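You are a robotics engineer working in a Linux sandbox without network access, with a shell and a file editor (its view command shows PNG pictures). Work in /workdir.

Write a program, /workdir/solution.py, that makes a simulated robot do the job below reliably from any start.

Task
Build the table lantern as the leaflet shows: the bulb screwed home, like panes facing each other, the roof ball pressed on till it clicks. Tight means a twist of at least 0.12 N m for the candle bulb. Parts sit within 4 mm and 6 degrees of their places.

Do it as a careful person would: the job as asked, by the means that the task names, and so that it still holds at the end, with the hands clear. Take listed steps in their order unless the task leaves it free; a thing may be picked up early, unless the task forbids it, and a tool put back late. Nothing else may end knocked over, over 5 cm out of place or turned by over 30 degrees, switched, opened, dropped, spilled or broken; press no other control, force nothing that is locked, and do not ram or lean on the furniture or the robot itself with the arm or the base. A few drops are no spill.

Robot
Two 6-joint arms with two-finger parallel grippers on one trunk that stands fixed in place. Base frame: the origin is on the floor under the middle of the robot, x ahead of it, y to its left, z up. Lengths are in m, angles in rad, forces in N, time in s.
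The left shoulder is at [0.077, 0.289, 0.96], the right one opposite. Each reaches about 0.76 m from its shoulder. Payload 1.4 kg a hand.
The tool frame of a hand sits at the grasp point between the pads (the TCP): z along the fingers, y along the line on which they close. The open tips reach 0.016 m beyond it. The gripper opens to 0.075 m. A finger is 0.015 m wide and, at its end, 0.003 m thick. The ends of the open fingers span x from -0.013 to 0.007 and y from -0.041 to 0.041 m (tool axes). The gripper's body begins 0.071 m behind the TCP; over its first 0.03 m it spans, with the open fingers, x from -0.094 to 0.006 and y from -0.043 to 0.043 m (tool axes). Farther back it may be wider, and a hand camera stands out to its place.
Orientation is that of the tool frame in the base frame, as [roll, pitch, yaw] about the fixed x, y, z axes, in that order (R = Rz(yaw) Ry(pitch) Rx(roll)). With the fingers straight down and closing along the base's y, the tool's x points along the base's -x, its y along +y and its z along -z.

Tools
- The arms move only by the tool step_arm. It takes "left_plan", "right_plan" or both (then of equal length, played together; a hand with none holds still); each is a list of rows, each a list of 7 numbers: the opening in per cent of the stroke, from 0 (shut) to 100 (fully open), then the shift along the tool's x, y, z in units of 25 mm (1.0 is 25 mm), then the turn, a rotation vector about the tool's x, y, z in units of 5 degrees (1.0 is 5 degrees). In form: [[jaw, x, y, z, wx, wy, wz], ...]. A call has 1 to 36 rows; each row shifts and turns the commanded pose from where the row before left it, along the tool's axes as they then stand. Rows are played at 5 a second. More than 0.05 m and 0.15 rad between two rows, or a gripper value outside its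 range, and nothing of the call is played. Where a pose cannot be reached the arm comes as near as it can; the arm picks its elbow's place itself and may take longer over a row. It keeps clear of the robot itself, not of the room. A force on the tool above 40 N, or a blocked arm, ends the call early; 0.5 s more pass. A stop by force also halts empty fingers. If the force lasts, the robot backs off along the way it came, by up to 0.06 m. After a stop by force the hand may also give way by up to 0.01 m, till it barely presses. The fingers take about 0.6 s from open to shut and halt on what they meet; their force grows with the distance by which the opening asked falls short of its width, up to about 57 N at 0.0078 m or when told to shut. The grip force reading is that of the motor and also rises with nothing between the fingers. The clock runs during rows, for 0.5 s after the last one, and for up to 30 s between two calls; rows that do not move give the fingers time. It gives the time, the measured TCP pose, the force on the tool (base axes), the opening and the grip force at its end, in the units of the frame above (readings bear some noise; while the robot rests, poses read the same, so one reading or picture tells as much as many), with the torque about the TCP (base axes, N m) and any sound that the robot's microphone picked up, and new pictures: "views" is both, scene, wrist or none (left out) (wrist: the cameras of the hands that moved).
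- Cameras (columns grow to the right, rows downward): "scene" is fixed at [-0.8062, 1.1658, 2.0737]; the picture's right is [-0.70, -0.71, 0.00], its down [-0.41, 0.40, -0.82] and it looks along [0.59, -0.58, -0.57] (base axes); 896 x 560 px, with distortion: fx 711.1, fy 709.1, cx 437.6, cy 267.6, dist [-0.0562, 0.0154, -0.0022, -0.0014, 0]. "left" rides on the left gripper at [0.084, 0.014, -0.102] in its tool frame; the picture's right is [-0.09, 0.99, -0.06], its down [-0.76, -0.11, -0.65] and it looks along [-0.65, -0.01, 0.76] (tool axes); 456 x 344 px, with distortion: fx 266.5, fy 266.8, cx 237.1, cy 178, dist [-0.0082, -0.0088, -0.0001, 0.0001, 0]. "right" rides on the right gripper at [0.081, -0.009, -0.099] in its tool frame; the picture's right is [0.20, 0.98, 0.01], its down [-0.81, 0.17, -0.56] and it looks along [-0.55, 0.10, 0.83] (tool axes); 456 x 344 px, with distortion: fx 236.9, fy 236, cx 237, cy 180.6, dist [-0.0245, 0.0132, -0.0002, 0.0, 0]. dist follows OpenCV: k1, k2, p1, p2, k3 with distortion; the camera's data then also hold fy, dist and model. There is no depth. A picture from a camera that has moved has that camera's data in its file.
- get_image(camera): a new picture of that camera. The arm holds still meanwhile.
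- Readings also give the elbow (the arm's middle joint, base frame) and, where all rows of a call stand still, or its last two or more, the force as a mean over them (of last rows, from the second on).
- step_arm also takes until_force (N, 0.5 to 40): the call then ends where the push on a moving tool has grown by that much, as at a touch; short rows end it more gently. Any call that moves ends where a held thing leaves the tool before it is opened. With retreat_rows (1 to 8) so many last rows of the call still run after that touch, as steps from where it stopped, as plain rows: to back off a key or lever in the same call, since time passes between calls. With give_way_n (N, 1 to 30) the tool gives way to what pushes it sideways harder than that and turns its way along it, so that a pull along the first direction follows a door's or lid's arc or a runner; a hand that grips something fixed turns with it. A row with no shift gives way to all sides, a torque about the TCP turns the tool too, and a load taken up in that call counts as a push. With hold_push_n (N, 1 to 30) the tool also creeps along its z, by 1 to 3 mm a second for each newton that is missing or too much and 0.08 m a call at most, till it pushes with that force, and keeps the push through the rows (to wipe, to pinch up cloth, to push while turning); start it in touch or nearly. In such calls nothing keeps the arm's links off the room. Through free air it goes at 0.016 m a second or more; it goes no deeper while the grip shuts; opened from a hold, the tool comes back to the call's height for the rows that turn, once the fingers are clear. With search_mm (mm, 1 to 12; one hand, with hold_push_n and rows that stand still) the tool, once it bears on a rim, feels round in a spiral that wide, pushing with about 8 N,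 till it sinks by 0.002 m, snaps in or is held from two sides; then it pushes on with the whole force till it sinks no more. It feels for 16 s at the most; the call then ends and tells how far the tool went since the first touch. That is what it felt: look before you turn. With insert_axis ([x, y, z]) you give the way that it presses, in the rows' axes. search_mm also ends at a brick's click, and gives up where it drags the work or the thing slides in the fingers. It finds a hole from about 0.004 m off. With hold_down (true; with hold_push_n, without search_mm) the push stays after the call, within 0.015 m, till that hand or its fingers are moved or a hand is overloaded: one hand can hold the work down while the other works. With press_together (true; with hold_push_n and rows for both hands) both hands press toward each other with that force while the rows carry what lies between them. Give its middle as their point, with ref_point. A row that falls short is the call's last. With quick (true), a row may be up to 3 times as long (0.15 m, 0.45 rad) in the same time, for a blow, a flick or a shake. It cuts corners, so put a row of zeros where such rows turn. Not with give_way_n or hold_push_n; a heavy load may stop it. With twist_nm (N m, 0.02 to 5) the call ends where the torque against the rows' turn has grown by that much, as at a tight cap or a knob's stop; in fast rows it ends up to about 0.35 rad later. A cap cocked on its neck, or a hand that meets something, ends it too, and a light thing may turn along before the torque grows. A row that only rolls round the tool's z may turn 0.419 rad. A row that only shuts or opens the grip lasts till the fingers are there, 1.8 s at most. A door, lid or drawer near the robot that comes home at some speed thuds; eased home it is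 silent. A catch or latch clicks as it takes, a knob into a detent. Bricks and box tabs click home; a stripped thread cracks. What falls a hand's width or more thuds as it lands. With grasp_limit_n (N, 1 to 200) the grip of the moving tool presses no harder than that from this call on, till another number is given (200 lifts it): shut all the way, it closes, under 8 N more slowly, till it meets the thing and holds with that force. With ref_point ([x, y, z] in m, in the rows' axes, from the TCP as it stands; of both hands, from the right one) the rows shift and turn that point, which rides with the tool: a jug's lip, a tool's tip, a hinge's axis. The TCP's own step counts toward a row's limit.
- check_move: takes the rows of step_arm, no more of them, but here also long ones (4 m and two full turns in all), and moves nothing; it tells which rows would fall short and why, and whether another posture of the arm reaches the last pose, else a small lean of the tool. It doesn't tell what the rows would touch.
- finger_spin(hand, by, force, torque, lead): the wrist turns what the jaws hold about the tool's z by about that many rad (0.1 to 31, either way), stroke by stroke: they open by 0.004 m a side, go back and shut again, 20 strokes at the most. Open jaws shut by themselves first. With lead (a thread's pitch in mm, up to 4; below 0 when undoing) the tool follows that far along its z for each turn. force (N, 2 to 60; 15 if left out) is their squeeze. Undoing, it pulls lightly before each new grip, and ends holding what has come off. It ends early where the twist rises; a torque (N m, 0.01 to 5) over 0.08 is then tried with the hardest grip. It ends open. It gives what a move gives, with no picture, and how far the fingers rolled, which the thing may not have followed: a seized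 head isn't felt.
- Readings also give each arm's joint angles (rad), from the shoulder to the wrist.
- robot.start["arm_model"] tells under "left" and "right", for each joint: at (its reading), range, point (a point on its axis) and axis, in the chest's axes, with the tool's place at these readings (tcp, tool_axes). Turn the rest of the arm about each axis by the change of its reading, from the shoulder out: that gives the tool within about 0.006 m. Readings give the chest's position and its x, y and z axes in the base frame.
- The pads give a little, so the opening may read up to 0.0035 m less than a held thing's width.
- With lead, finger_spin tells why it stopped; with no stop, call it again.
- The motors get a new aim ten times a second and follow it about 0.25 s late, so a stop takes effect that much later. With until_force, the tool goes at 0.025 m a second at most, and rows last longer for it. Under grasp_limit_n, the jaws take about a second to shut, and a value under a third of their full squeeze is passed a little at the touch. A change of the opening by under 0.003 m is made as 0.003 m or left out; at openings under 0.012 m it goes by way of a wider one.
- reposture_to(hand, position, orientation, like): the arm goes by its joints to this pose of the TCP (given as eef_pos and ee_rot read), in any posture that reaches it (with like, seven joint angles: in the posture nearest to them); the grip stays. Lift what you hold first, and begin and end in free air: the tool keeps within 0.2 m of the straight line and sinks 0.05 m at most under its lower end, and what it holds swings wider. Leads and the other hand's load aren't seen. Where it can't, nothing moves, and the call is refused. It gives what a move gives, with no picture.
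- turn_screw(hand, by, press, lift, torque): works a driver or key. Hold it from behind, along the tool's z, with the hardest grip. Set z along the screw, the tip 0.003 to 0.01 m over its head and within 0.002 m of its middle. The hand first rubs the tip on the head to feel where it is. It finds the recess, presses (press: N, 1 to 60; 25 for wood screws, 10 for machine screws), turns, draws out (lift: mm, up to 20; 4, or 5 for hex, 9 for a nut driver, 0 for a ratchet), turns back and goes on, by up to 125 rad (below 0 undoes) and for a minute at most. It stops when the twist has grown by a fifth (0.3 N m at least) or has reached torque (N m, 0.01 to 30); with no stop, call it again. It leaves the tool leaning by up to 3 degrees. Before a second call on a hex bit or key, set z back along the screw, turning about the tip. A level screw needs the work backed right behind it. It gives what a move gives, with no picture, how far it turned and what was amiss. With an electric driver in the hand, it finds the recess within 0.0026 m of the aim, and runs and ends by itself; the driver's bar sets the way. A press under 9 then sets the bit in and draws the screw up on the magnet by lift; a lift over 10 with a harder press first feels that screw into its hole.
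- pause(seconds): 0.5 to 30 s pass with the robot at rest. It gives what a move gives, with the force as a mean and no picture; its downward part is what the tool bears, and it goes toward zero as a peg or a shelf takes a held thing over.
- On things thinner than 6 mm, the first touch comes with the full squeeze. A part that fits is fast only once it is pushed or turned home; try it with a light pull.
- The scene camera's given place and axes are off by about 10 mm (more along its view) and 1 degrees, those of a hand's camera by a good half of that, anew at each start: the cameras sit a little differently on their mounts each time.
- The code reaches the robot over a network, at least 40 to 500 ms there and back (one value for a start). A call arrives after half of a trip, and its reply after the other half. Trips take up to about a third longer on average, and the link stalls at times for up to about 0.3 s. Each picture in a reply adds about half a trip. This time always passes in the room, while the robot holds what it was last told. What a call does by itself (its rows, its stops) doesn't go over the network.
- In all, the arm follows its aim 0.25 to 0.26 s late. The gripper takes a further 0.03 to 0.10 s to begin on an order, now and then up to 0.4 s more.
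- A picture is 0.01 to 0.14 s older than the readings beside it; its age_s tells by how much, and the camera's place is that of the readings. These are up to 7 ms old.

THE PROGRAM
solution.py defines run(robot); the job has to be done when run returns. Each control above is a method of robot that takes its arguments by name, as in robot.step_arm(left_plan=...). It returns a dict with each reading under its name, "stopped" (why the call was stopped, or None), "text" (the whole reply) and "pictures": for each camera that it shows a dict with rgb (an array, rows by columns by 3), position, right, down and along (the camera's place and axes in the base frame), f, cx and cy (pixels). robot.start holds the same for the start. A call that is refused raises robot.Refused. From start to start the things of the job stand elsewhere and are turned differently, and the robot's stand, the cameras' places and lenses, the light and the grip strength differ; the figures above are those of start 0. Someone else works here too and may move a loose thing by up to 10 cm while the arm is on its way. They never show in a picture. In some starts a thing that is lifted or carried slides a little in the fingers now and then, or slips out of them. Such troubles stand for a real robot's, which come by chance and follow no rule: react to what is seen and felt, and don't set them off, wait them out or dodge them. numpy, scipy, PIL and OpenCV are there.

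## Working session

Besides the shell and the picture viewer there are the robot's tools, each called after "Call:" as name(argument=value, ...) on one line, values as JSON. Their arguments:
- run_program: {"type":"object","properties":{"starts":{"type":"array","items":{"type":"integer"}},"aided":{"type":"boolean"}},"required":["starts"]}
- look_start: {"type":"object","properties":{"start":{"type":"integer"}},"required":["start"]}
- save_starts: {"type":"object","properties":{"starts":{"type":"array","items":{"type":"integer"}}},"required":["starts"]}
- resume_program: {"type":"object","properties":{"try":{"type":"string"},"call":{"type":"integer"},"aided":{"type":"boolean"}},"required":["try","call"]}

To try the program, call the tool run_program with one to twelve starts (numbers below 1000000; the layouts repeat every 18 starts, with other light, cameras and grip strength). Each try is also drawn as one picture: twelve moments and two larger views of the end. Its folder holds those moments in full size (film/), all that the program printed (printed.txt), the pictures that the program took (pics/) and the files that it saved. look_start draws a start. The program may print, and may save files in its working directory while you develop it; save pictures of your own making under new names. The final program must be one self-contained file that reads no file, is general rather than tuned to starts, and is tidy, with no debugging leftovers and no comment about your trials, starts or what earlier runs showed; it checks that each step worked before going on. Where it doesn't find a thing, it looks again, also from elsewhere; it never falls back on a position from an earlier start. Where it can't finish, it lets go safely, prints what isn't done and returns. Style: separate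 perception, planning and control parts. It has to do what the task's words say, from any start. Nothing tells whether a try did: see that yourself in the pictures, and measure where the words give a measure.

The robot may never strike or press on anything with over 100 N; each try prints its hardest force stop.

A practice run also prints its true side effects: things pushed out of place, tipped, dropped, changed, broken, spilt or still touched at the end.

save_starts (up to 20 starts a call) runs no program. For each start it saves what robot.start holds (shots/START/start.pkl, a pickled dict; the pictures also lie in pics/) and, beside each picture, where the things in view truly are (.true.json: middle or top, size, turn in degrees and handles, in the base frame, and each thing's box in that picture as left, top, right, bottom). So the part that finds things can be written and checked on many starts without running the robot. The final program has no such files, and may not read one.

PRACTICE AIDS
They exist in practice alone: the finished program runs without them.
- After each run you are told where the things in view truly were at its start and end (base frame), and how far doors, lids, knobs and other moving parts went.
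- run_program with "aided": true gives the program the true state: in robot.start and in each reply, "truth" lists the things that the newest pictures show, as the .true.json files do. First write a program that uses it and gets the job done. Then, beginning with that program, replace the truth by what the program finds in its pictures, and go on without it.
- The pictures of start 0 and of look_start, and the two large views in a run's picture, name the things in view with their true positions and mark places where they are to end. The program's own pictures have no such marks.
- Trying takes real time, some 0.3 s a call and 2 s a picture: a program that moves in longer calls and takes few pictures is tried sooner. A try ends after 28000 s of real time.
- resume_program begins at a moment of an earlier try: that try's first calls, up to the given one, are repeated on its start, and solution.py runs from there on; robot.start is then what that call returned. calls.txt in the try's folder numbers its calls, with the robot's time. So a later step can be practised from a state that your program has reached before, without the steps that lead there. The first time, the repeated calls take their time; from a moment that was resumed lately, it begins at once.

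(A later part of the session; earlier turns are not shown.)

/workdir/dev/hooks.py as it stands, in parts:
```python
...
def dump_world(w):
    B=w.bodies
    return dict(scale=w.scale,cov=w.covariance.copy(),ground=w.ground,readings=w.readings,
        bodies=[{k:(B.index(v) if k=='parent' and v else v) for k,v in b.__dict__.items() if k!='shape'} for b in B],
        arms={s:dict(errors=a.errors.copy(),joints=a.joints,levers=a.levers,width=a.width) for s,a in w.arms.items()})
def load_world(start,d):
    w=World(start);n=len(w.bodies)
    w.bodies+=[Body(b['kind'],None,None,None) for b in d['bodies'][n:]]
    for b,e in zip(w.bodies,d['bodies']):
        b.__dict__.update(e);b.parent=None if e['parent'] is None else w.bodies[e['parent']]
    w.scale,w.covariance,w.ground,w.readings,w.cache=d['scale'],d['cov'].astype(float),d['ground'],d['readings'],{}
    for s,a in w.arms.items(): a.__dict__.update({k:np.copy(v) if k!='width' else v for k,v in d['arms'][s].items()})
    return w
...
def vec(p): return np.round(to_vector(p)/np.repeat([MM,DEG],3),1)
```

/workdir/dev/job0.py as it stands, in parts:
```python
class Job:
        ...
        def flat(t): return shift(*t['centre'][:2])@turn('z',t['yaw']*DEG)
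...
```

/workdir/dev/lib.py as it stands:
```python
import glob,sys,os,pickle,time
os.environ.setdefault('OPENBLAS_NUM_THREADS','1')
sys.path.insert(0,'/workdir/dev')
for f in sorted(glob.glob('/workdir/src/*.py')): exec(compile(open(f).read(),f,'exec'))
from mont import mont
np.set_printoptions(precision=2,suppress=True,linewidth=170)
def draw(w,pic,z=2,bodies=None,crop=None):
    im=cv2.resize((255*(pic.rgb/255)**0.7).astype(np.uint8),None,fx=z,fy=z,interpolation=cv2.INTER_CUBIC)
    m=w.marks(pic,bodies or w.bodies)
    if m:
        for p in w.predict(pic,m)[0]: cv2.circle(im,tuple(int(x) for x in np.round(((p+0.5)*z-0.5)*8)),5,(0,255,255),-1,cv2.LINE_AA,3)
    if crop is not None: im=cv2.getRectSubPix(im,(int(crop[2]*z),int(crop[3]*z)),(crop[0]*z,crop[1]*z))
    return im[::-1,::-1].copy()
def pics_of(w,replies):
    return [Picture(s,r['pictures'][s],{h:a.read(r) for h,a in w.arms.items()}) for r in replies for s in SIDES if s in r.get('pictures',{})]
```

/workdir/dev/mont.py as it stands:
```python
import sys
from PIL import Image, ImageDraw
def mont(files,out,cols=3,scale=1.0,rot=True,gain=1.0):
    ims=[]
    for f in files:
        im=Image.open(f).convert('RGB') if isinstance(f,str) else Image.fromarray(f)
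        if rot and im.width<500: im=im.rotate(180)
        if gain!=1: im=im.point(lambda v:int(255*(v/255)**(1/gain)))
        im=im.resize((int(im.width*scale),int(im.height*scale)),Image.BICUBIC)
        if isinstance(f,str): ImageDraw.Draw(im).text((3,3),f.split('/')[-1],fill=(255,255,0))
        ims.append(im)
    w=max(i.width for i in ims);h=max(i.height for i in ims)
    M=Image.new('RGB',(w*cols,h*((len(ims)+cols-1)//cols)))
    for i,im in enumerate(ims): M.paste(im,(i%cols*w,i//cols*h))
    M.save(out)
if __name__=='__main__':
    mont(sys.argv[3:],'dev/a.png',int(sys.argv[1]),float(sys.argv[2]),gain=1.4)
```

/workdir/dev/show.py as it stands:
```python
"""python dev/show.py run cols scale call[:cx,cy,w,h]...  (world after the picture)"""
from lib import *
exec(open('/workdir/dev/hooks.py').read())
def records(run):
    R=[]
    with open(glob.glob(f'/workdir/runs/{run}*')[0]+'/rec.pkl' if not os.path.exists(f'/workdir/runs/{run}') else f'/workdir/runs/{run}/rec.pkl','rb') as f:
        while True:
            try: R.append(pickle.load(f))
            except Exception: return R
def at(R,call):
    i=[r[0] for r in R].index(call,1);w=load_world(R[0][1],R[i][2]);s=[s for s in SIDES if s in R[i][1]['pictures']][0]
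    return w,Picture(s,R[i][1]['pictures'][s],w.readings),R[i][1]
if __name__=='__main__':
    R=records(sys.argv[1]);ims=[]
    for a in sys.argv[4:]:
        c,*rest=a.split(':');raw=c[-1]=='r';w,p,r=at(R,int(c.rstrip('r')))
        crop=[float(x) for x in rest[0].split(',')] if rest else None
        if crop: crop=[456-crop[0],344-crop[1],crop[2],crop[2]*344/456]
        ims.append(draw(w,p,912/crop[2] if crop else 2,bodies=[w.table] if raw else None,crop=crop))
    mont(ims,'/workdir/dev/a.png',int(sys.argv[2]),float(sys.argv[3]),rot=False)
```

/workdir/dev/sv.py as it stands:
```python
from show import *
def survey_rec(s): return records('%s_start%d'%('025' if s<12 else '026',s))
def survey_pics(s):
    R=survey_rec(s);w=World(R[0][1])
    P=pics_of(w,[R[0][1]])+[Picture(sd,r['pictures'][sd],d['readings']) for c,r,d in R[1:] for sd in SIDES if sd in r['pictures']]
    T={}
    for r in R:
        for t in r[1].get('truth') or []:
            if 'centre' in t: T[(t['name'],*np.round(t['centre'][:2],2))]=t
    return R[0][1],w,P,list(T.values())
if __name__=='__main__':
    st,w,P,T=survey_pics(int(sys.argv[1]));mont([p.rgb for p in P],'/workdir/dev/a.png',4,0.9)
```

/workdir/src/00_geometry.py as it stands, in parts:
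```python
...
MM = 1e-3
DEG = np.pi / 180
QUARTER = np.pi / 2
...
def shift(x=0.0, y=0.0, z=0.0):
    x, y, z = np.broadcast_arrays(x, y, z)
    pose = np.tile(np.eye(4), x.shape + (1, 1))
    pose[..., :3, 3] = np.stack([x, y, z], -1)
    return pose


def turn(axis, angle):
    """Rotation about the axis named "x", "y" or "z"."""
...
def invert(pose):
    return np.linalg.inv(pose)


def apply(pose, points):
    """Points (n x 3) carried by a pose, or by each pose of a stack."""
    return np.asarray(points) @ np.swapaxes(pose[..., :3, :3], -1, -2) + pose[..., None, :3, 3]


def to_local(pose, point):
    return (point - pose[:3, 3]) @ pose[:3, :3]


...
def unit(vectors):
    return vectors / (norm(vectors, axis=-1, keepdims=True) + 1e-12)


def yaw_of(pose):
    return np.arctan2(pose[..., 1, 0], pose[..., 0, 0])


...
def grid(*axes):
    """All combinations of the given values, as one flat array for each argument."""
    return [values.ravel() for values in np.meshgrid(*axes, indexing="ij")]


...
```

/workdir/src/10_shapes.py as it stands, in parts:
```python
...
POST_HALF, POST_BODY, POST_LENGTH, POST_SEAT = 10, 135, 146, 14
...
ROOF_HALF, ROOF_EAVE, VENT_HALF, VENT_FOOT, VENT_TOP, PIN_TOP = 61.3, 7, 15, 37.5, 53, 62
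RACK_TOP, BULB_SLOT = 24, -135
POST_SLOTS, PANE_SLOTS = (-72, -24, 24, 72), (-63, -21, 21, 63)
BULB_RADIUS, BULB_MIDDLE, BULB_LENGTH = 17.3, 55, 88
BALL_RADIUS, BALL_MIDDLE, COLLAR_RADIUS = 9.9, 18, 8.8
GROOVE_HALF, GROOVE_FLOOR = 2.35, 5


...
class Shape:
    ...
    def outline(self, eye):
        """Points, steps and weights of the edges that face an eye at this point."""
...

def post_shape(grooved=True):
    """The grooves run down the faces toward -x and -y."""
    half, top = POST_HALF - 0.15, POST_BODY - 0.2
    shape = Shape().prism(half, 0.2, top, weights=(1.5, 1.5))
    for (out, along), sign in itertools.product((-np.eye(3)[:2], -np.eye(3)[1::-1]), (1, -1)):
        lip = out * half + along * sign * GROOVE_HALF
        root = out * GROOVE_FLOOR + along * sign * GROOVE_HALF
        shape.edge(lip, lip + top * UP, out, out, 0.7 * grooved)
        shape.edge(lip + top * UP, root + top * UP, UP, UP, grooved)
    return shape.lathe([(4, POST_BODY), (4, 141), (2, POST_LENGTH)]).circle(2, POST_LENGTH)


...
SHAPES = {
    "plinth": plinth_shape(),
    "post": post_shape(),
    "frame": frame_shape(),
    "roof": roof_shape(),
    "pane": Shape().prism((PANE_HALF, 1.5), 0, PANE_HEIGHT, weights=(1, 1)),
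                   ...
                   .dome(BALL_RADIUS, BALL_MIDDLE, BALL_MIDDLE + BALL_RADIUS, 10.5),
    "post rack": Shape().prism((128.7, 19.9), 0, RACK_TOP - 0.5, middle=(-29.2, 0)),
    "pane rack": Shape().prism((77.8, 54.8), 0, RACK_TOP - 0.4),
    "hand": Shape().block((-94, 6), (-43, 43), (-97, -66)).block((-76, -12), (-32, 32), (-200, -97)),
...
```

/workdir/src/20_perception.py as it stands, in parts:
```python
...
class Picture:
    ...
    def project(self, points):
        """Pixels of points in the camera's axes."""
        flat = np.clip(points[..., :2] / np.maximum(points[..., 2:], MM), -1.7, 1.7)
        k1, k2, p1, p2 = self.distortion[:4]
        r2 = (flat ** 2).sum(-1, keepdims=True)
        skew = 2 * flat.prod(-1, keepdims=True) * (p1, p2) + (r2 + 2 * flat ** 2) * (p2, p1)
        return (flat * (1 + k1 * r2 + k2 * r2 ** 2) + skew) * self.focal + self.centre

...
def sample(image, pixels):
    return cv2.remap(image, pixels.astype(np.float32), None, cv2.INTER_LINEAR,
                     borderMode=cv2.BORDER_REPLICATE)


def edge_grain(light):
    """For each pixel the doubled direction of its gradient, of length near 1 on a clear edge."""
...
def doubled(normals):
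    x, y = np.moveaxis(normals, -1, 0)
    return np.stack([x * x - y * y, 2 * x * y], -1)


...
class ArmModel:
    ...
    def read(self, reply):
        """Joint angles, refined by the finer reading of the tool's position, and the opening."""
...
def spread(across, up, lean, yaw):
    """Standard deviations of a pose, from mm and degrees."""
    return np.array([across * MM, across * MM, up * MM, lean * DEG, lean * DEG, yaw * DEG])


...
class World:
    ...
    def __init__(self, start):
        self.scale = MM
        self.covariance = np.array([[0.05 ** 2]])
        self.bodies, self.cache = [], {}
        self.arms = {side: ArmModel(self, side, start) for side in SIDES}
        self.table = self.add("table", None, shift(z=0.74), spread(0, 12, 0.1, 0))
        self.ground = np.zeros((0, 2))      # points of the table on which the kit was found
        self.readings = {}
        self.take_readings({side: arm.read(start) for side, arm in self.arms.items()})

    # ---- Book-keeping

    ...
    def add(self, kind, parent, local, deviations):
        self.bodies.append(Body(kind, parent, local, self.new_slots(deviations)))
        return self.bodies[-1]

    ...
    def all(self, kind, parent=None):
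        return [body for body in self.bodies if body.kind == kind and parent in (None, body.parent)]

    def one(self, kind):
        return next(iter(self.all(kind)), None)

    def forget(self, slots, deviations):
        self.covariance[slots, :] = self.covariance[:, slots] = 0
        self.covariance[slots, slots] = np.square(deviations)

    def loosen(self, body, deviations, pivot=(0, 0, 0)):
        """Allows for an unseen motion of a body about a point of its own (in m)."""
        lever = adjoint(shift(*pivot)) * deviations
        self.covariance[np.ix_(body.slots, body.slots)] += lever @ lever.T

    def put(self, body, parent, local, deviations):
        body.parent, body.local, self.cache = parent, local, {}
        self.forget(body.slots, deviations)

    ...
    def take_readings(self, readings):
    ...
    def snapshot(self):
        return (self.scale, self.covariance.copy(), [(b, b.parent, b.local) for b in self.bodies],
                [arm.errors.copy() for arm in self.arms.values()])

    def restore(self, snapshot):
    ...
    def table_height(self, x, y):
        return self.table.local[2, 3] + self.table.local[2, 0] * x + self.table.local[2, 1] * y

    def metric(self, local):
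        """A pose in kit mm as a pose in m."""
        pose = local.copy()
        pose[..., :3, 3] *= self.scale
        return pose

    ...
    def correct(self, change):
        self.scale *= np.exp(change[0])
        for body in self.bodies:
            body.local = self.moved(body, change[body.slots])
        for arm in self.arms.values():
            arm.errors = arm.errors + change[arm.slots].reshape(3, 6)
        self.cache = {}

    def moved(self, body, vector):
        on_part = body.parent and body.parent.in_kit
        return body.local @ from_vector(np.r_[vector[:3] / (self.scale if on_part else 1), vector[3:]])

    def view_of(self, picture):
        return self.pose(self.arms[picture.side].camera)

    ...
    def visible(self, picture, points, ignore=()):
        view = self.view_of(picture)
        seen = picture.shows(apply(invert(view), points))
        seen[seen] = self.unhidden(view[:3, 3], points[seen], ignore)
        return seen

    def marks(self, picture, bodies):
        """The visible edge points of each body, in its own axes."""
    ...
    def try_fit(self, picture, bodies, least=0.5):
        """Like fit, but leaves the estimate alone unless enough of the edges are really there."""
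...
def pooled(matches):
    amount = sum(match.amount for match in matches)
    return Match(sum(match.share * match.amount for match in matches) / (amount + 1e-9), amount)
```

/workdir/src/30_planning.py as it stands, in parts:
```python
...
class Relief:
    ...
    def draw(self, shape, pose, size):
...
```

View /workdir/dev/a.png

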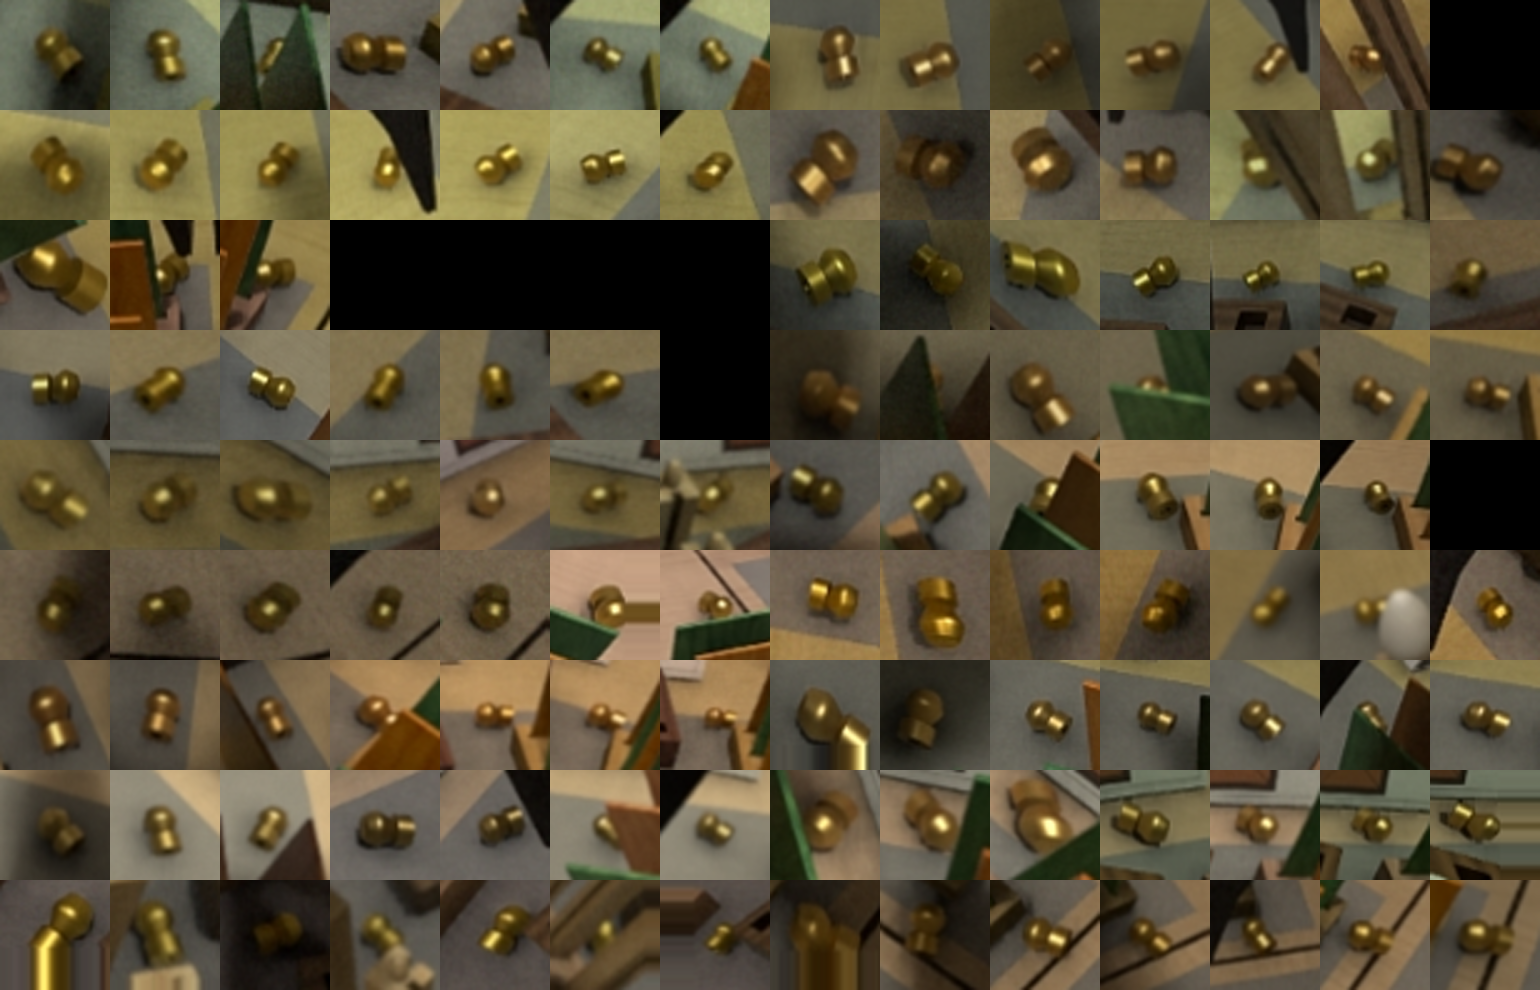

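```bash
cd /workdir && cat > src/25_search.py <<'E'


def level_grain(light, _):
    return edge_grain(light)


def upright_grain(light, outward):
    """How clearly edges run straight away from the camera, as upright ones do when laid flat."""
    return (edge_grain(light) * doubled(unit(outward) * (1, -1))).sum(2, keepdims=True)


def brass_spots(light, _):
    """How much yellower than its surroundings a patch of about the ball's size is."""
    yellow = np.log(light[..., :2].min(2) / light[..., 2])
    small, large = (cv2.morphologyEx(yellow, cv2.MORPH_OPEN, disc(radius)) for radius in (1, 6))
    return np.clip(small - large, 0, 0.7)[..., None]


def disc(radius):
    return cv2.getStructuringElement(cv2.MORPH_ELLIPSE, (2 * radius + 1,) * 2)


class Search:
    """Finds things on the table in a set of pictures, by what they look like from above."""

    CELL, ORIGIN, SHAPE = 3 * MM, np.array([0.06, -0.69]), (248, 420)

    def __init__(self, world, pictures):
        self.world, self.pictures = world, pictures
        self.spots = np.dstack(np.indices(self.SHAPE)) * self.CELL + self.ORIGIN

    def each(self, pictures=None):
        """The pictures, with the arms set back to where they were for each."""
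        now = self.world.readings
        for picture in self.pictures if pictures is None else pictures:
            self.world.take_readings(picture.readings)
            yield picture
        self.world.take_readings(now)

    def plane(self, level):
        return np.dstack([self.spots, self.world.table_height(*self.spots.T).T + level])

    def from_above(self, levels, feature, ignore=()):
        """The mean of a feature over the pictures, each laid flat at levels above the table."""
        total, count = 0, 0.7 * len(levels)
        planes = [self.plane(level) for level in levels]
        for picture in self.each():
            view = self.world.view_of(picture)
            for points in planes:
                coarse = points[2::4, 2::4]
                seen = self.world.visible(picture, coarse.reshape(-1, 3), ignore)
                seen = seen.reshape(coarse.shape[:2]) & (unit(view[:3, 3] - coarse)[..., 2] > 0.35)
                seen = np.kron(seen, np.ones((4, 4), np.float32))[..., None]
                pixels = picture.project(apply(invert(view), points).astype(np.float32))
                total = total + seen * feature(sample(picture.light, pixels), self.spots - view[:2, 3])
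                count = count + seen
        return (total / count).astype(np.float32)

    def cues(self, body, rest):
        """Pairs of a map and of template rows (point, direction) for level and for upright edges."""
        world, family, rows = self.world, self.world.family(body), []
        for part in family:
            pose = rest @ invert(world.pose(body)) @ world.pose(part)
            points, steps, weights = part.shape.outline(to_local(pose, (8, 8, 100)) / world.scale)
            if part is not body and part.kind == "pane":    # its lean in the rack is not known yet
                points = points + np.outer(points[:, 2] * np.sin(np.arange(len(points))), (0, 0.09, 0))
            edges = np.c_[apply(pose, points * world.scale), unit(steps) @ pose[:3, :3].T]
            rows.append(edges[weights > 0.5])
        rows = np.concatenate(rows)
        upright = rows[abs(rows[:, 5]) > 0.9]
        cues, levels = [], np.round(rows[:, 2] / (8 * MM))
        for level in np.unique(levels):
            layer = rows[(levels == level) & (abs(rows[:, 5]) < 0.4)]
            if len(layer) > min(24, len(rows) / 4) + 0.2 * len(upright):
                cues.append((self.from_above([layer[:, 2].mean()], level_grain, family), layer))
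        if len(upright) > 0.4 * len(rows):
            heights = np.quantile(upright[:, 2], (0.3, 0.5, 0.7, 0.9))
            cues.append((self.from_above(heights, upright_grain, family), upright))
        return cues

    def peaks(self, scores, count, near):
        if near is not None:
            scores = scores / (1 + (norm(self.spots - near[:2], axis=2) / 0.3) ** 4)
        cells = np.argwhere((scores >= cv2.dilate(scores, disc(5))) & (scores > 0.3 * scores.max()))
        cells = sorted(map(tuple, cells), key=lambda cell: -scores[cell])[:count]
        self.scores=[scores[c] for c in cells]
        return cells

    def places(self, body, rest=np.eye(4), sizes=(1,), count=3, near=None):
        """The likeliest poses of a body that lies as in rest, but for its place and yaw."""
        rest = self.world.metric(rest)
        if body.kind == "ball":
            scores = self.from_above([BALL_RADIUS * self.world.scale], brass_spots, [body])
            scores = cv2.GaussianBlur(scores, (0, 0), 2) - 0.8 * cv2.GaussianBlur(scores, (0, 0), 7)
            return [shift(*self.spots[cell]) @ turn("z", yaw) @ rest
                    for cell in self.peaks(scores, count, near) for yaw in np.arange(8) * 45 * DEG]
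        cues = self.cues(body, rest)
        reach = int(max(norm(rows[:, :2], axis=1).max() for _, rows in cues) * 1.1 / self.CELL) + 2
        cues = [(np.pad(grain, [(reach, reach)] * 2 + [(0, 0)]), rows) for grain, rows in cues]
        best, yaws = np.zeros(self.SHAPE), np.zeros(self.SHAPE)
        for size, yaw in itertools.product(sizes, np.arange(0, period_of(body.kind), 2.5 / reach)):
            score, swing = 1, turn("z", yaw)[:2, :2].T
            for grain, rows in cues:
                template = np.zeros((2 * reach + 1, 2 * reach + 1, grain.shape[2]), np.float32)
                cells = np.round(rows[:, :2] @ swing * size / self.CELL).astype(int) + reach
                np.add.at(template, tuple(cells.T),
                          doubled(rows[:, 3:5] @ swing * (1, -1)) if grain.shape[2] == 2 else 1)
                score *= np.clip(cv2.matchTemplate(grain, template / len(rows), cv2.TM_CCORR), 0.02, 1)
            yaws[score > best] = yaw
            best = np.maximum(best, score)
        return [shift(*self.spots[cell]) @ turn("z", yaws[cell]) @ rest
                for cell in self.peaks(best, count, near)]

    def fit(self, bodies, most=None, least=0.5):
        """Fits bodies to the pictures, beginning with those that show most of them."""
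        world = self.world
        amounts = {picture: sum(len(mark.points) for mark in world.marks(picture, bodies))
                   / norm((world.view_of(picture) - world.pose(bodies[0]))[:3, 3])
                   for picture in self.each()}
        order = sorted(filter(amounts.get, self.pictures), key=amounts.get, reverse=True)[:most]
        return pooled([match for picture in self.each(order)
                       for match in world.try_fit(picture, bodies, least).values()])

    def choose(self, body, poses, deviations, least=0.6, most=4):
        """Puts a body in the one of these poses that the pictures bear out best, if any is."""
        before = best = self.world.snapshot()
        evidence = 0
        for pose in poses:
            self.world.put(body, body.parent, pose, deviations)
            match = self.fit(self.world.family(body), most, 0.7 * least)
            self.log.append(match)
            if match.share > least and (match.share - 0.75 * least) * match.amount > evidence:
                best, evidence = self.world.snapshot(), (match.share - 0.75 * least) * match.amount
            self.world.restore(before)
        self.world.restore(best)
        return evidence
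    log=[]

    def redness(self, pane):
        """The log of red over green on a pane's face."""
        x, z = grid(np.linspace(-35, 35, 6), np.linspace(30, 108, 6))
        colours = [np.ones((1, 3))]
        for picture in self.each():
            points = apply(self.world.pose(pane), np.c_[x, 0 * x, z] * self.world.scale)
            points = points[self.world.visible(picture, points, [pane])]
            if len(points):
                colours.append(picture.colours(apply(invert(self.world.view_of(picture)), points)))
        red, green, _ = np.concatenate(colours).T + 3
        return np.median(np.log(red / green))


NOWHERE = shift(z=-1.0)
ON_TABLE = spread(4, 0, 0, 2)
IN_SLOT = {"post": spread(0.4, 0.3, 0.3, 1), "bulb": spread(1, 0.5, 4, 0),
           "pane": spread(0.7, 0.3, 3, 0.5) * (1, 1, 1, 1, 0.03, 1)}


def is_lost(body):
    return body.local is NOWHERE


def lay_out_kit(world):
    """Adds all things of the kit to the estimate, without places."""
    things = {kind: world.add(kind, world.table, NOWHERE, ON_TABLE)
              for kind in ("frame", "plinth", "roof", "post rack", "pane rack", "ball")}
    for post, pane in zip(POST_SLOTS, PANE_SLOTS):
        world.add("post", things["post rack"], post, IN_SLOT["post"]).shape = SHAPES["plain post"]
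        world.add("pane", things["pane rack"], pane, IN_SLOT["pane"])


def find_anchor(search):
    """Finds a first part in a single picture and aligns all other pictures by it."""
    world = search.world
    for picture, kind in itertools.product(search.pictures, ("frame", "plinth")):
        single, body, before = Search(world, [picture]), world.one(kind), world.snapshot()
        poses = single.places(body, sizes=(0.91, 1, 1.09), count=1)
        if single.choose(body, poses, spread(30, 0, 0, 3), 0.75) > 30 and search.fit([body]).share > 0.7:
            return True
        world.restore(before)
    return False


def find_large_things(search):
    """Finds the parts that lie on the table and the two racks; tells whether all are there."""
    world = search.world
    things = [body for body in world.bodies if body.parent is world.table and body.kind != "ball"]
    if not all(map(is_lost, things)) or find_anchor(search):
        for body in filter(is_lost, things):
            search.choose(body, search.places(body, count=4), ON_TABLE, 0.58)
    return not any(map(is_lost, things))


def refine_kit(search):
    """Fits what stands in the racks, then everything together with a fresh prior."""
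    world = search.world
    world.add("bulb", world.one("post rack"), BULB_SLOT, IN_SLOT["bulb"])
    for pane in world.all("pane") * 2:
        slot = PANE_SLOTS[world.all("pane").index(pane)]
        search.choose(pane, slot @ turn("x", np.array([-4, 4]) * DEG), IN_SLOT["pane"] / 2, 0.3)
    for post in world.all("post"):
        post.shape = SHAPES["post"]
        search.choose(post, post.local @ QUARTER_TURNS, IN_SLOT["post"], 0.5, 6)
    world.reset_spreads(lambda body: IN_SLOT.get(body.kind, spread(8, 0, 0, 1)))
    search.fit([body for body in world.bodies if body.in_kit and body.kind not in ROUND_KINDS])
    search.fit(world.all("bulb"), 4, 0.3)
    for rank, pane in enumerate(sorted(world.all("pane"), key=search.redness)):
        pane.colour = "green" if rank < 2 else "amber"
E
python - <<'E'
p='/workdir/src/10_shapes.py';s=open(p).read()
s=s.replace('''RACK_TOP, BULB_SLOT = 24, -135
POST_SLOTS, PANE_SLOTS = (-72, -24, 24, 72), (-63, -21, 21, 63)
''','')
s=s.replace('''GROOVE_HALF, GROOVE_FLOOR = 2.35, 5
''','''GROOVE_HALF, GROOVE_FLOOR, RACK_TOP = 2.35, 5, 24
ROUND_KINDS = ("bulb", "ball")

QUARTER_TURNS = turn("z", np.arange(4) * QUARTER)
BULB_SLOT = shift(-135, 0, 8)
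POST_SLOTS = shift([-72, -24, 24, 72], 0, 6)
PANE_SLOTS = shift([-63, -21, 21, 63], 0, 5) @ turn("z", -QUARTER)
LYING_BALL = shift(z=9.7) @ turn("y", 86.5 * DEG) @ shift(z=-14.5)
''')
s=s.replace('''    "post": post_shape(),
''','''    "post": post_shape(grooved=True),
    "plain post": post_shape(grooved=False),
''').replace("def post_shape(grooved=True)","def post_shape(grooved)")
s+='''

def period_of(kind):
    """The least turn on the table after which a thing looks the same."""
    return {"plinth": 1, "frame": 1, "roof": 1, "pane": 2, "pane rack": 2}.get(kind, 4) * QUARTER
'''
open(p,'w').write(s)
p='/workdir/src/20_perception.py';s=open(p).read()
s=s.replace('''arm.read(start) for side, arm in self.arms.items()})
''','''arm.read(start) for side, arm in self.arms.items()})
        self.prior = self.covariance.copy()
''')
s=s.replace('''    def loosen(self''','''    def reset_spreads(self, deviations_of):
        """Keeps the estimate but forgets how well it is known."""
        self.covariance = np.pad(self.prior, (0, len(self.covariance) - len(self.prior)))
        for body in self.bodies:
            if body.in_kit:
                self.forget(body.slots, deviations_of(body))

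    def loosen(self''')
s=s.replace('''            body.local = self.moved(body, change[body.slots])''','''            if change[body.slots].any():
                body.local = self.moved(body, change[body.slots])''')
open(p,'w').write(s)
E
cat > dev/t10.py <<'E'
from sv import *
def L(): 
    s=' '.join('%.2f/%d'%m for m in Search.log);Search.log.clear();return s
for s in map(int,sys.argv[1:]):
    st,w,P,T=survey_pics(s);t0=time.time();P=[P[i] for i in (2,3,9,10,8,15,13,6,4,11,5,12,7,14,0,1)]
    S=Search(w,P)
    for p in S.each(): w.try_fit(p,w.arms[p.side].fingers)
    lay_out_kit(w);ok=find_large_things(S);refine_kit(S);lg=np.array(Search.log[-16:]).reshape(4,4,2);L()
    B=[b for b in w.bodies if b.parent is w.table]
    e=[b.local[:2,3]-np.mean([t['centre'][:2] for t in T if t['name']==n],0) for b,n in zip(B,('top frame','lantern plinth','copper roof','grooved post','lantern pane'))]
    ev=np.sort((lg[...,0]-0.375)*lg[...,1],1)
    print(s,ok,'%.0fs'%(time.time()-t0),'err',np.round(norm(e-np.median(e,0),axis=1)*1e3,1),'posts',[round(yaw_of(b.local)/DEG) for b in w.all('post')],(ev[:,3]-ev[:,2]).round(),'panes',np.array([vec(invert(q)@b.local)[3] for b,q in zip(w.all('pane'),PANE_SLOTS)]),np.array([S.redness(b) for b in w.all('pane')]))
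    pickle.dump(dump_world(w),open(f'/tmp/w{s}.pkl','wb'))
    ball=w.one('ball');tb=[t for t in T if t['name']=='roof ball'][0];C=S.places(ball,LYING_BALL,count=5)
    print('    ball',np.array(S.scores),[round(norm(apply(c,[(0,0,0.014)])[0,:2]-tb['centre'][:2]-np.median(e,0))*1e3) for c in C[::8]])
E
cd dev; (python t10.py 0 1 2 3 4 5 6 7 8 > /tmp/a.txt 2>&1 & python t10.py 9 10 11 12 13 14 15 16 17 > /tmp/b.txt 2>&1; wait); cat /tmp/a.txt /tmp/b.txt
```

```text
0 True 22s err [0.6 4.9 4.9 7.1 4.2] posts [-90, 0, -180, -90] [42. 19. 33. 14.] panes [ 3.1 -2.9 -2.8  3.1] [ 0.45  0.5  -0.39 -0.43]
    ball [0.44 0.36 0.27 0.24 0.24] [6, 586, 430, 676, 392]
1 True 23s err [0.6 3.6 3.4 3.9 5. ] posts [0, 0, -180, 0] [46. 36. 38.  1.] panes [0.8 1.  1.  1.1] [-0.31 -0.14  0.5   0.5 ]
    ball [0.33 0.27 0.26 0.26 0.25] [263, 426, 558, 92, 10]
2 True 31s err [0.4 0.8 0.8 0.3 0.3] posts [-90, 0, -180, -90] [50. 30. 23. 53.] panes [-3.1  2.8  2.7 -3.1] [ 0.38 -0.37  0.41 -0.18]
    ball [0.37 0.34 0.33 0.32 0.32] [5, 285, 246, 271, 201]
3 True 22s err [0.1 0.6 0.4 0.5 0.3] posts [-90, 0, 180, -90] [54. 25. 24. 30.] panes [ 3.1 -2.9 -2.8  3. ] [ 0.5  -0.29  0.53 -0.22]
    ball [0.38 0.23 0.23 0.22 0.21] [7, 371, 136, 96, 354]
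4 True 22s err [0.7 1.2 1.1 0.8 1.3] posts [-90, 0, -180, -90] [47. 21.  5. 50.] panes [ 2.9 -2.8 -2.8  2.9] [-0.11  0.5   0.55 -0.2 ]
    ball [0.37 0.3  0.3  0.29 0.25] [7, 752, 352, 773, 100]
5 True 21s err [3.9 1.9 7.8 4.5 7.2] posts [-90, 0, -180, -90] [16. 34. 28. 39.] panes [-3.1  2.7  2.9 -2.9] [ 0.54 -0.37 -0.24  0.49]
    ball [0.42 0.33 0.27 0.27 0.27] [6, 552, 484, 460, 463]
6 True 23s err [1.2 1.1 2.1 1.8 2.1] posts [-90, 0, -180, -90] [38. 33. 33. 31.] panes [ 2.9 -2.9 -3.   3.2] [-0.15 -0.29  0.45  0.5 ]
    ball [0.43 0.29 0.28 0.28 0.27] [4, 646, 618, 585, 373]
7 True 21s err [2.7 1.4 3.8 2.9 4.5] posts [-90, 0, 180, -90] [51. 27. 33. 44.] panes [ 3.  -2.9 -2.9  3.1] [ 0.47 -0.2  -0.34  0.49]
    ball [0.39 0.31 0.3  0.29 0.28] [7, 665, 334, 339, 329]
8 True 25s err [0.  1.5 2.2 1.2 1.9] posts [-90, 0, 180, -90] [51. 28. 11. 29.] panes [ 3.  -2.9 -2.9  2.8] [ 0.27 -0.02  0.33  0.  ]
    ball [0.31 0.25 0.24 0.17 0.16] [6, 461, 475, 454, 482]
9 True 23s err [1.1 0.8 2.6 1.  1.1] posts [-90, -1, 179, -90] [11. 52. 20. 14.] panes [-2.9 -2.9 -3.1 -2.9] [-0.22  0.37 -0.08  0.39]
    ball [0.4  0.26 0.25 0.19 0.17] [7, 406, 470, 383, 363]
10 True 25s err [0.8 0.5 0.7 0.5 0.2] posts [-90, -1, 180, -90] [15. 31. 16. 15.] panes [-3.   2.9  4.6 -3.1] [-0.21  0.51  0.49 -0.18]
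    ball [0.41 0.28 0.22 0.19 0.16] [1, 259, 181, 784, 262]
11 True 22s err [0.8 3.1 4.8 2.9 5. ] posts [-90, -1, -179, -90] [31. 30. 29. 26.] panes [-3.5  3.2  2.7 -3.1] [-0.24  0.75  0.72 -0.14]
    ball [0.44 0.34 0.28 0.27 0.27] [3, 431, 474, 141, 322]
12 True 22s err [1.3 5.  4.2 6.3 4.1] posts [-90, -1, -90, -90] [18. 31.  8.  4.] panes [-3.2  2.9  2.9 -3. ] [ 0.43 -0.05  0.44 -0.19]
    ball [0.4  0.19 0.17 0.16 0.16] [9, 203, 447, 216, 303]
13 True 22s err [0.7 1.2 1.4 1.4 1.8] posts [-90, 0, -180, -90] [ 2. 31. 41. 44.] panes [-2.9  2.8  2.7 -2.9] [-0.19  0.53 -0.19  0.5 ]
    ball [0.45 0.34 0.33 0.31 0.31] [4, 67, 599, 478, 342]
14 True 22s err [1.9 2.  4.7 2.2 6.3] posts [-90, 0, 180, -90] [50. 60. 36. 24.] panes [ 2.9 -2.9 -2.9 -2.9] [-0.05 -0.18  0.5   0.53]
    ball [0.43 0.22 0.22 0.21 0.2 ] [4, 603, 640, 562, 637]
15 True 21s err [1.7 3.  5.  3.6 5.5] posts [-90, 0, -180, -90] [45. 18. 28. 32.] panes [ 3.1 -2.9 -2.9  3. ] [ 0.46 -0.38  0.49 -0.24]
    ball [0.35 0.25 0.25 0.23 0.19] [10, 391, 727, 313, 231]
16 True 20s err [4.2 2.2 5.  6.3 8.6] posts [-90, 0, -180, -90] [17. 13. 45. 29.] panes [2.7 2.7 2.8 2.9] [-0.32  0.57  0.49 -0.31]
    ball [0.43 0.26 0.24 0.23 0.23] [4, 416, 567, 472, 428]
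17 True 22s err [1.1 1.7 1.5 2.8 2.8] posts [-89, -1, 180, -90] [34. 56. 15.  2.] panes [-3.   3.   2.9 -3. ] [-0.19 -0.07  0.54  0.53]
    ball [0.42 0.3  0.25 0.19 0.19] [7, 289, 232, 479, 134]
```

```bash
cd /workdir/dev && cat > t12.py <<'E'
from sv import *
for s in range(18):
    st,w,P,T=survey_pics(s)
    w=load_world(st,pickle.load(open(f'/tmp/w{s}.pkl','rb')));S=Search(w,P)
    B=[b for b in w.bodies if b.parent is w.table][:4]
    a=np.array([b.local[:2,3]@(1,1j) for b in B]);t=np.array([np.mean([t['centre'][:2] for t in T if t['name']==n],0)@(1,1j) for n in ('top frame','lantern plinth','copper roof','grooved post')])
    k=np.polyfit(t,a,1);sc=[t for t in T if t['name']=='lantern plinth'][0]['size'][0]/0.148
    out=[]
    for p in S.each():
        sn=w.snapshot();out.append(pooled(w.fit(p,[b for b in w.bodies if b.in_kit and b.kind not in ROUND_KINDS]).values()).share);w.restore(sn)
    print(s,'size %.3f rot %.2f res %.1f kit %.3f'%(abs(k[0]),np.angle(k[0])/DEG,abs(np.polyval(k,t)-a).max()*1e3,w.scale*1e3/sc),(np.array(out)*100).astype(int))
    if s==1: mont([draw(w,p,1.5) for p in S.each([P[i] for i in (2,3,6,9,10,13)])],'a.png',3,0.8,rot=False)
E
python t12.py
```

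```text
0 size 1.000 rot 1.66 res 0.3 kit 0.997 [88 86 89 89 88 94 94 94 88 86 89 88 91 91 88 85]
1 size 0.993 rot 1.03 res 0.7 kit 0.989 [82 86 85 83 85 85 90 90 83 85 83 87 88 88 92 83]
2 size 1.000 rot 0.09 res 0.6 kit 0.996 [79 93 84 89 84 86 89 87 87 88 87 90 90 89 90 84]
3 size 1.001 rot -0.10 res 0.4 kit 1.000 [90 85 83 87 90 92 90 90 87 89 88 88 92 89 93 88]
4 size 0.999 rot 0.35 res 0.5 kit 1.000 [73 81 78 80 84 84 88 86 80 89 87 89 96 90 91 85]
5 size 1.002 rot 1.77 res 0.4 kit 1.000 [76 95 84 78 85 90 87 86 79 92 89 94 95 98 97 92]
6 size 0.997 rot -0.51 res 0.2 kit 0.997 [86 81 88 89 89 87 89 90 86 90 95 93 93 92 90 88]
7 size 1.000 rot -1.02 res 0.7 kit 0.994 [85 90 86 88 88 87 90 89 85 85 88 88 96 92 88 81]
8 size 0.998 rot 0.55 res 0.5 kit 0.998 [83 94 78 81 81 83 76  0 54 85 83 79 86 79 87 82]
9 size 1.002 rot -0.44 res 0.5 kit 1.001 [98 90 93 89 91 93 89 92 93 81 85 91 94 89 87 84]
10 size 1.003 rot 0.03 res 0.5 kit 1.001 [97 85 90 89 90 93 89 95 90 78 82 90 92 83 84 80]
11 size 0.992 rot 1.08 res 0.3 kit 0.991 [76 84 88 90 87 92 93 90 92 83 84 81 78 89 85 80]
12 size 0.998 rot -1.46 res 0.3 kit 0.997 [82 91 90 94 87 89 88 83 90 90 92 87 91 92 94 86]
13 size 1.005 rot -0.36 res 0.2 kit 1.002 [83 87 80 82 82 83 87 84 80 90 89 94 93 91 89 87]
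14 size 1.005 rot -1.03 res 0.5 kit 1.002 [87 75 88 89 88 88 92 94 89 84 88 86 90 87 79 81]
15 size 0.996 rot 1.32 res 0.5 kit 0.993 [87 94 86 87 90 91 92 93 87 89 86 89 94 92 96 81]
16 size 1.000 rot -1.78 res 0.4 kit 0.997 [70 89 83 81 81 87 84 77 80 88 86 92 93 87 93 88]
17 size 0.996 rot -0.66 res 0.4 kit 0.997 [95 86 95 88 94 89 89 93 88 88 84 91 88 83 86 90]
```

View /workdir/dev/a.png

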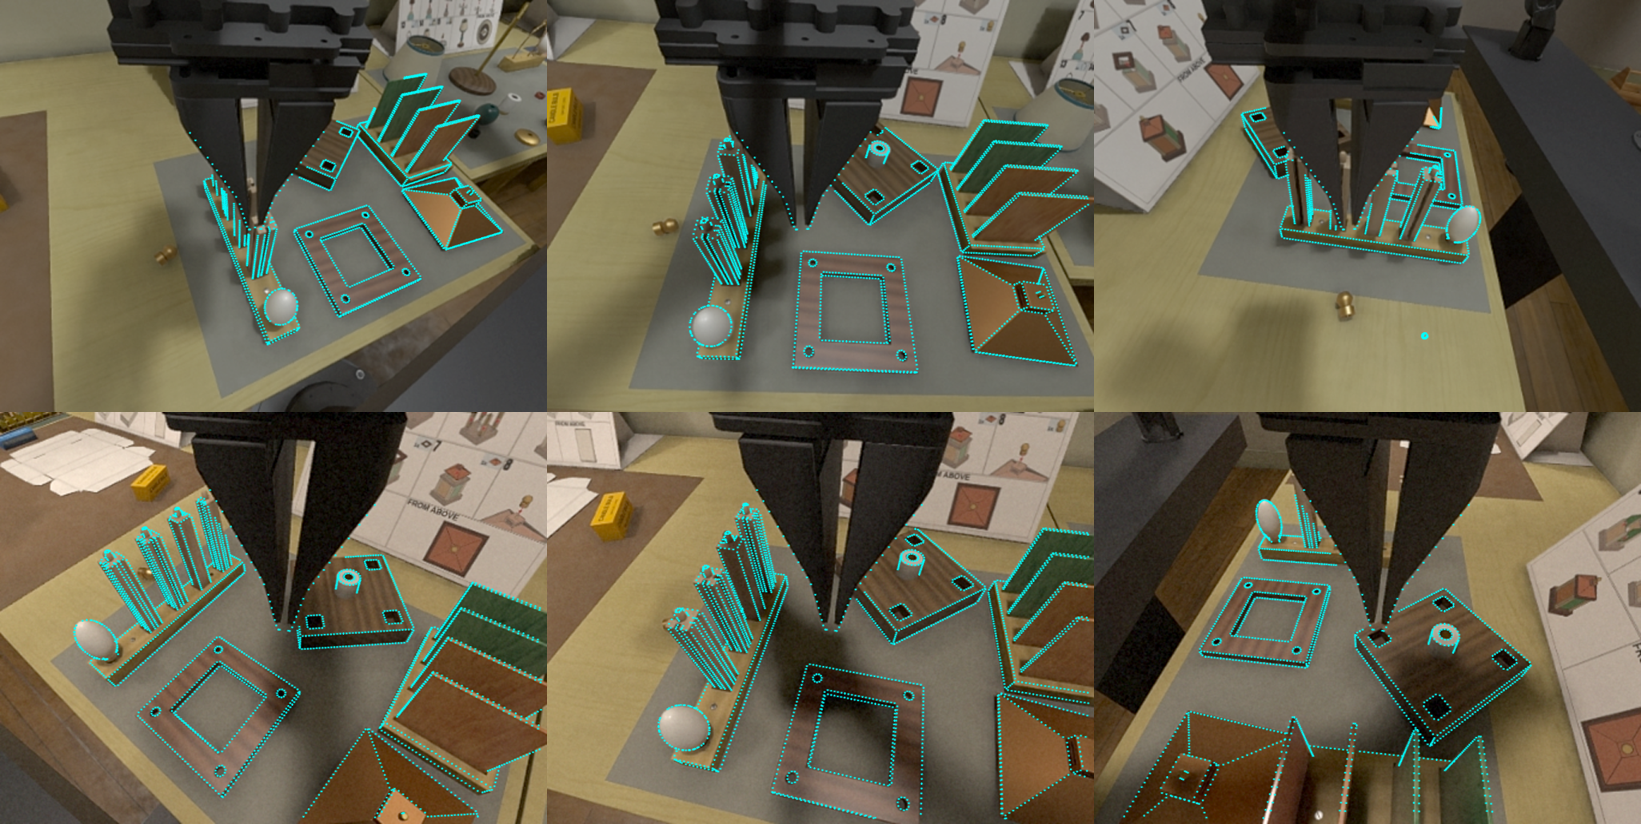

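```bash
cd /workdir/dev && cat > t12.py <<'E'
from sv import *
A={0:[],1:[]}
for s in range(18):
    st,w,P,T=survey_pics(s)
    w=load_world(st,pickle.load(open(f'/tmp/w{s}.pkl','rb')));S=Search(w,P)
    for post,yaw in zip(w.all('post'),(-90,0,180,-90)):
        post.local=post.local@turn('z',np.round((yaw*DEG-yaw_of(post.local))/QUARTER)*QUARTER);w.cache={}
        for p in S.each():
            v=w.view_of(p)
            for k,q in enumerate(QUARTER_TURNS):
                z,y=grid(np.linspace(30,130,21),[-6,0,6]);pose=w.pose(post)@q
                pts=apply(pose,np.c_[0*y+POST_HALF,y,z]*w.scale)
                eye=to_local(pose,v[:3,3]);width=eye[0]/norm(eye[:2])*0.02*260/norm(eye-(0,0,.08))
                if width<4: continue
                seen=w.visible(p,pts).reshape(-1,3).all(1)
                if seen.sum()<5: continue
                c=np.log(p.colours(apply(invert(v),pts)).mean(1).reshape(-1,3)[seen]+5)
                A[int(k>=2)].append((width,np.median(c[:,[0,2]].mean(1)-c[:,1])))
for lo,hi in ((4,7),(7,10),(10,14),(14,20),(20,99)):
    for g in (0,1):
        a=np.array(A[g]);a=a[(a[:,0]>lo)&(a[:,0]<hi),1];print(lo,g,len(a),np.quantile(a,[0,.05,.25,.5,.75,.95,1]))
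E
python t12.py
```

```text
4 0 88 [-0.26 -0.1  -0.04  0.02  0.1   0.24  0.3 ]
4 1 123 [-0.22 -0.11  0.05  0.17  0.29  0.66  1.15]
7 0 161 [-0.14 -0.09 -0.05 -0.    0.05  0.18  0.34]
7 1 161 [-0.47  0.    0.2   0.38  0.58  0.95  1.67]
10 0 141 [-0.12 -0.1  -0.07 -0.03  0.01  0.08  0.11]
10 1 169 [-0.04  0.2   0.43  0.63  0.85  1.16  1.62]
14 0 74 [-0.11 -0.09 -0.05 -0.01  0.06  0.12  0.16]
14 1 120 [0.35 0.53 0.72 0.97 1.21 1.57 1.91]Traceback (most recent call last):
  File "/workdir/dev/t12.py", line 21, in <module>
    a=np.array(A[g]);a=a[(a[:,0]>lo)&(a[:,0]<hi),1];print(lo,g,len(a),np.quantile(a,[0,.05,.25,.5,.75,.95,1]))
                                                                      ~~~~~~~~~~~^^^^^^^^^^^^^^^^^^^^^^^^^^^^
    return _quantile_unchecked(
        a, q, axis, out, overwrite_input, method, keepdims, weights)
    return _ureduce(a,
                    func=_quantile_ureduce_func,
    ...<5 lines>...
                    overwrite_input=overwrite_input,
                    method=method)
    r = func(a, **kwargs)
    result = _quantile(arr,
                       quantiles=q,
    ...<2 lines>...
                       out=out,
                       weights=wgt)
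    slices_having_nans = np.isnan(arr[-1, ...])
                                  ~~~^^^^^^^^^
IndexError: index -1 is out of bounds for axis 0 with size 0
```

```bash
cd /workdir/dev && cat > t12.py <<'E'
from sv import *
def feats(light,_):
    y=np.log(light[...,:2].min(2)/light[...,2]);l=np.log(light.sum(2))
    small,large=(cv2.morphologyEx(y,cv2.MORPH_OPEN,disc(r)) for r in (1,6));t=small-large
    hl=cv2.dilate(l-cv2.morphologyEx(l,cv2.MORPH_OPEN,disc(3)),disc(3))
    return np.dstack([np.clip(t,0,.7),np.clip(t,0,.3),np.clip(hl,0,1),np.clip(t,0,.4)*np.clip(hl,0,1),edge_grain(light)])
for s in map(int,sys.argv[1:]):
    st,w,P,T=survey_pics(s)
    w=load_world(st,pickle.load(open(f'/tmp/w{s}.pkl','rb')));S=Search(w,P)
    B=[b for b in w.bodies if b.parent is w.table][:5]
    a=np.array([b.local[:2,3]@(1,1j) for b in B]);t=np.array([np.mean([t['centre'][:2] for t in T if t['name']==n],0)@(1,1j) for n in ('top frame','lantern plinth','copper roof','grooved post','roof ball')])
    k=np.polyfit(t[:4],a[:4],1);b=np.polyval(k,t[4])
    pickle.dump((S.from_above([0.0105],feats),S.spots,np.array([b.real,b.imag]),np.array([a.mean().real,a.mean().imag])),open(f'/tmp/f{s}.pkl','wb'))
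E
(python t12.py 0 1 2 3 4 5 6 7 8 & python t12.py 9 10 11 12 13 14 15 16 17; wait)
cat > t13.py <<'E'
from lib import *
D=[pickle.load(open(f'/tmp/f{s}.pkl','rb')) for s in range(18)]
G=lambda a,s:cv2.GaussianBlur(a,(0,0),s)
xy=np.dstack(np.indices((15,15)))-7.;ring=(doubled(unit(xy)[...,::-1])*np.exp(-(norm(xy,axis=2,keepdims=True)-4)**2/2)).astype(np.float32)/60
rd=lambda F:cv2.matchTemplate(np.pad(F[...,4:],[(7,7),(7,7),(0,0)]),ring,cv2.TM_CCORR)
dog=lambda a:np.maximum(G(a,2)-0.8*G(a,7),0)
V={'a':lambda F:dog(F[...,0]),'b':lambda F:dog(F[...,1]),'hl':lambda F:dog(F[...,2]),'prod':lambda F:dog(F[...,3]),'ring':rd,'ring*a':lambda F:rd(F)*dog(F[...,0]),'ring*prod':lambda F:rd(F)*dog(F[...,3]),'ring*G':lambda F:rd(F)*G(F[...,3],2),'ring*Gb':lambda F:rd(F)*G(F[...,1],2)}
for n,f in V.items():
    o=[]
    for F,sp,b,c in D:
        sc=f(F)/(1+(norm(sp-c,axis=2)/0.42)**6);m=norm(sp-b,axis=2)<0.02;o.append(sc[m].max()/sc[~m].max())
    print(n,np.array(o))
print([round(norm(b-c),2) for F,sp,b,c in D])
E
python t13.py
```

```text
a [1.95 0.76 0.95 1.62 1.49 1.61 1.96 1.34 1.87 1.93 1.36 1.39 2.04 1.33 4.19 1.95 2.14 1.48]
b [1.6  0.89 0.92 1.37 1.08 1.32 1.31 1.17 1.55 1.53 1.09 1.12 1.49 1.13 2.08 1.35 1.4  1.06]
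hl [0.94 0.86 0.82 1.15 0.83 1.33 1.1  1.17 1.53 1.1  0.84 1.26 1.12 1.17 1.01 0.77 1.32 1.01]
prod [2.18 1.19 1.16 2.17 1.18 2.03 1.77 2.12 2.52 1.84 1.24 1.58 2.49 2.1  2.97 2.01 2.07 1.89]
ring [0.77 1.   0.73 0.95 0.68 0.81 0.64 0.58 0.97 0.82 0.68 0.58 0.67 0.68 0.99 0.83 0.57 0.45]
ring*a [3.98 2.39 2.81 3.92 3.51 2.71 3.67 3.49 4.3  2.75 5.06 3.79 4.52 4.34 6.87 3.22 3.44 2.08]
ring*prod [5.13 3.27 2.92 5.37 3.39 2.9  4.74 4.43 7.22 3.69 7.08 4.33 4.96 8.65 5.87 3.73 2.82 3.83]
ring*G [3.98 2.36 2.81 5.15 2.09 2.8  4.05 2.21 6.81 3.51 5.9  4.26 4.76 7.52 5.76 4.09 2.93 3.89]
ring*Gb [2.92 1.93 2.52 3.04 1.72 2.08 2.25 1.7  2.26 1.99 2.86 2.48 2.79 3.07 4.73 2.74 1.44 1.88]
[np.float64(0.15), np.float64(0.32), np.float64(0.33), np.float64(0.28), np.float64(0.3), np.float64(0.21), np.float64(0.2), np.float64(0.17), np.float64(0.25), np.float64(0.2), np.float64(0.37), np.float64(0.32), np.float64(0.19), np.float64(0.16), np.float64(0.18), np.float64(0.25), np.float64(0.15), np.float64(0.3)]
```

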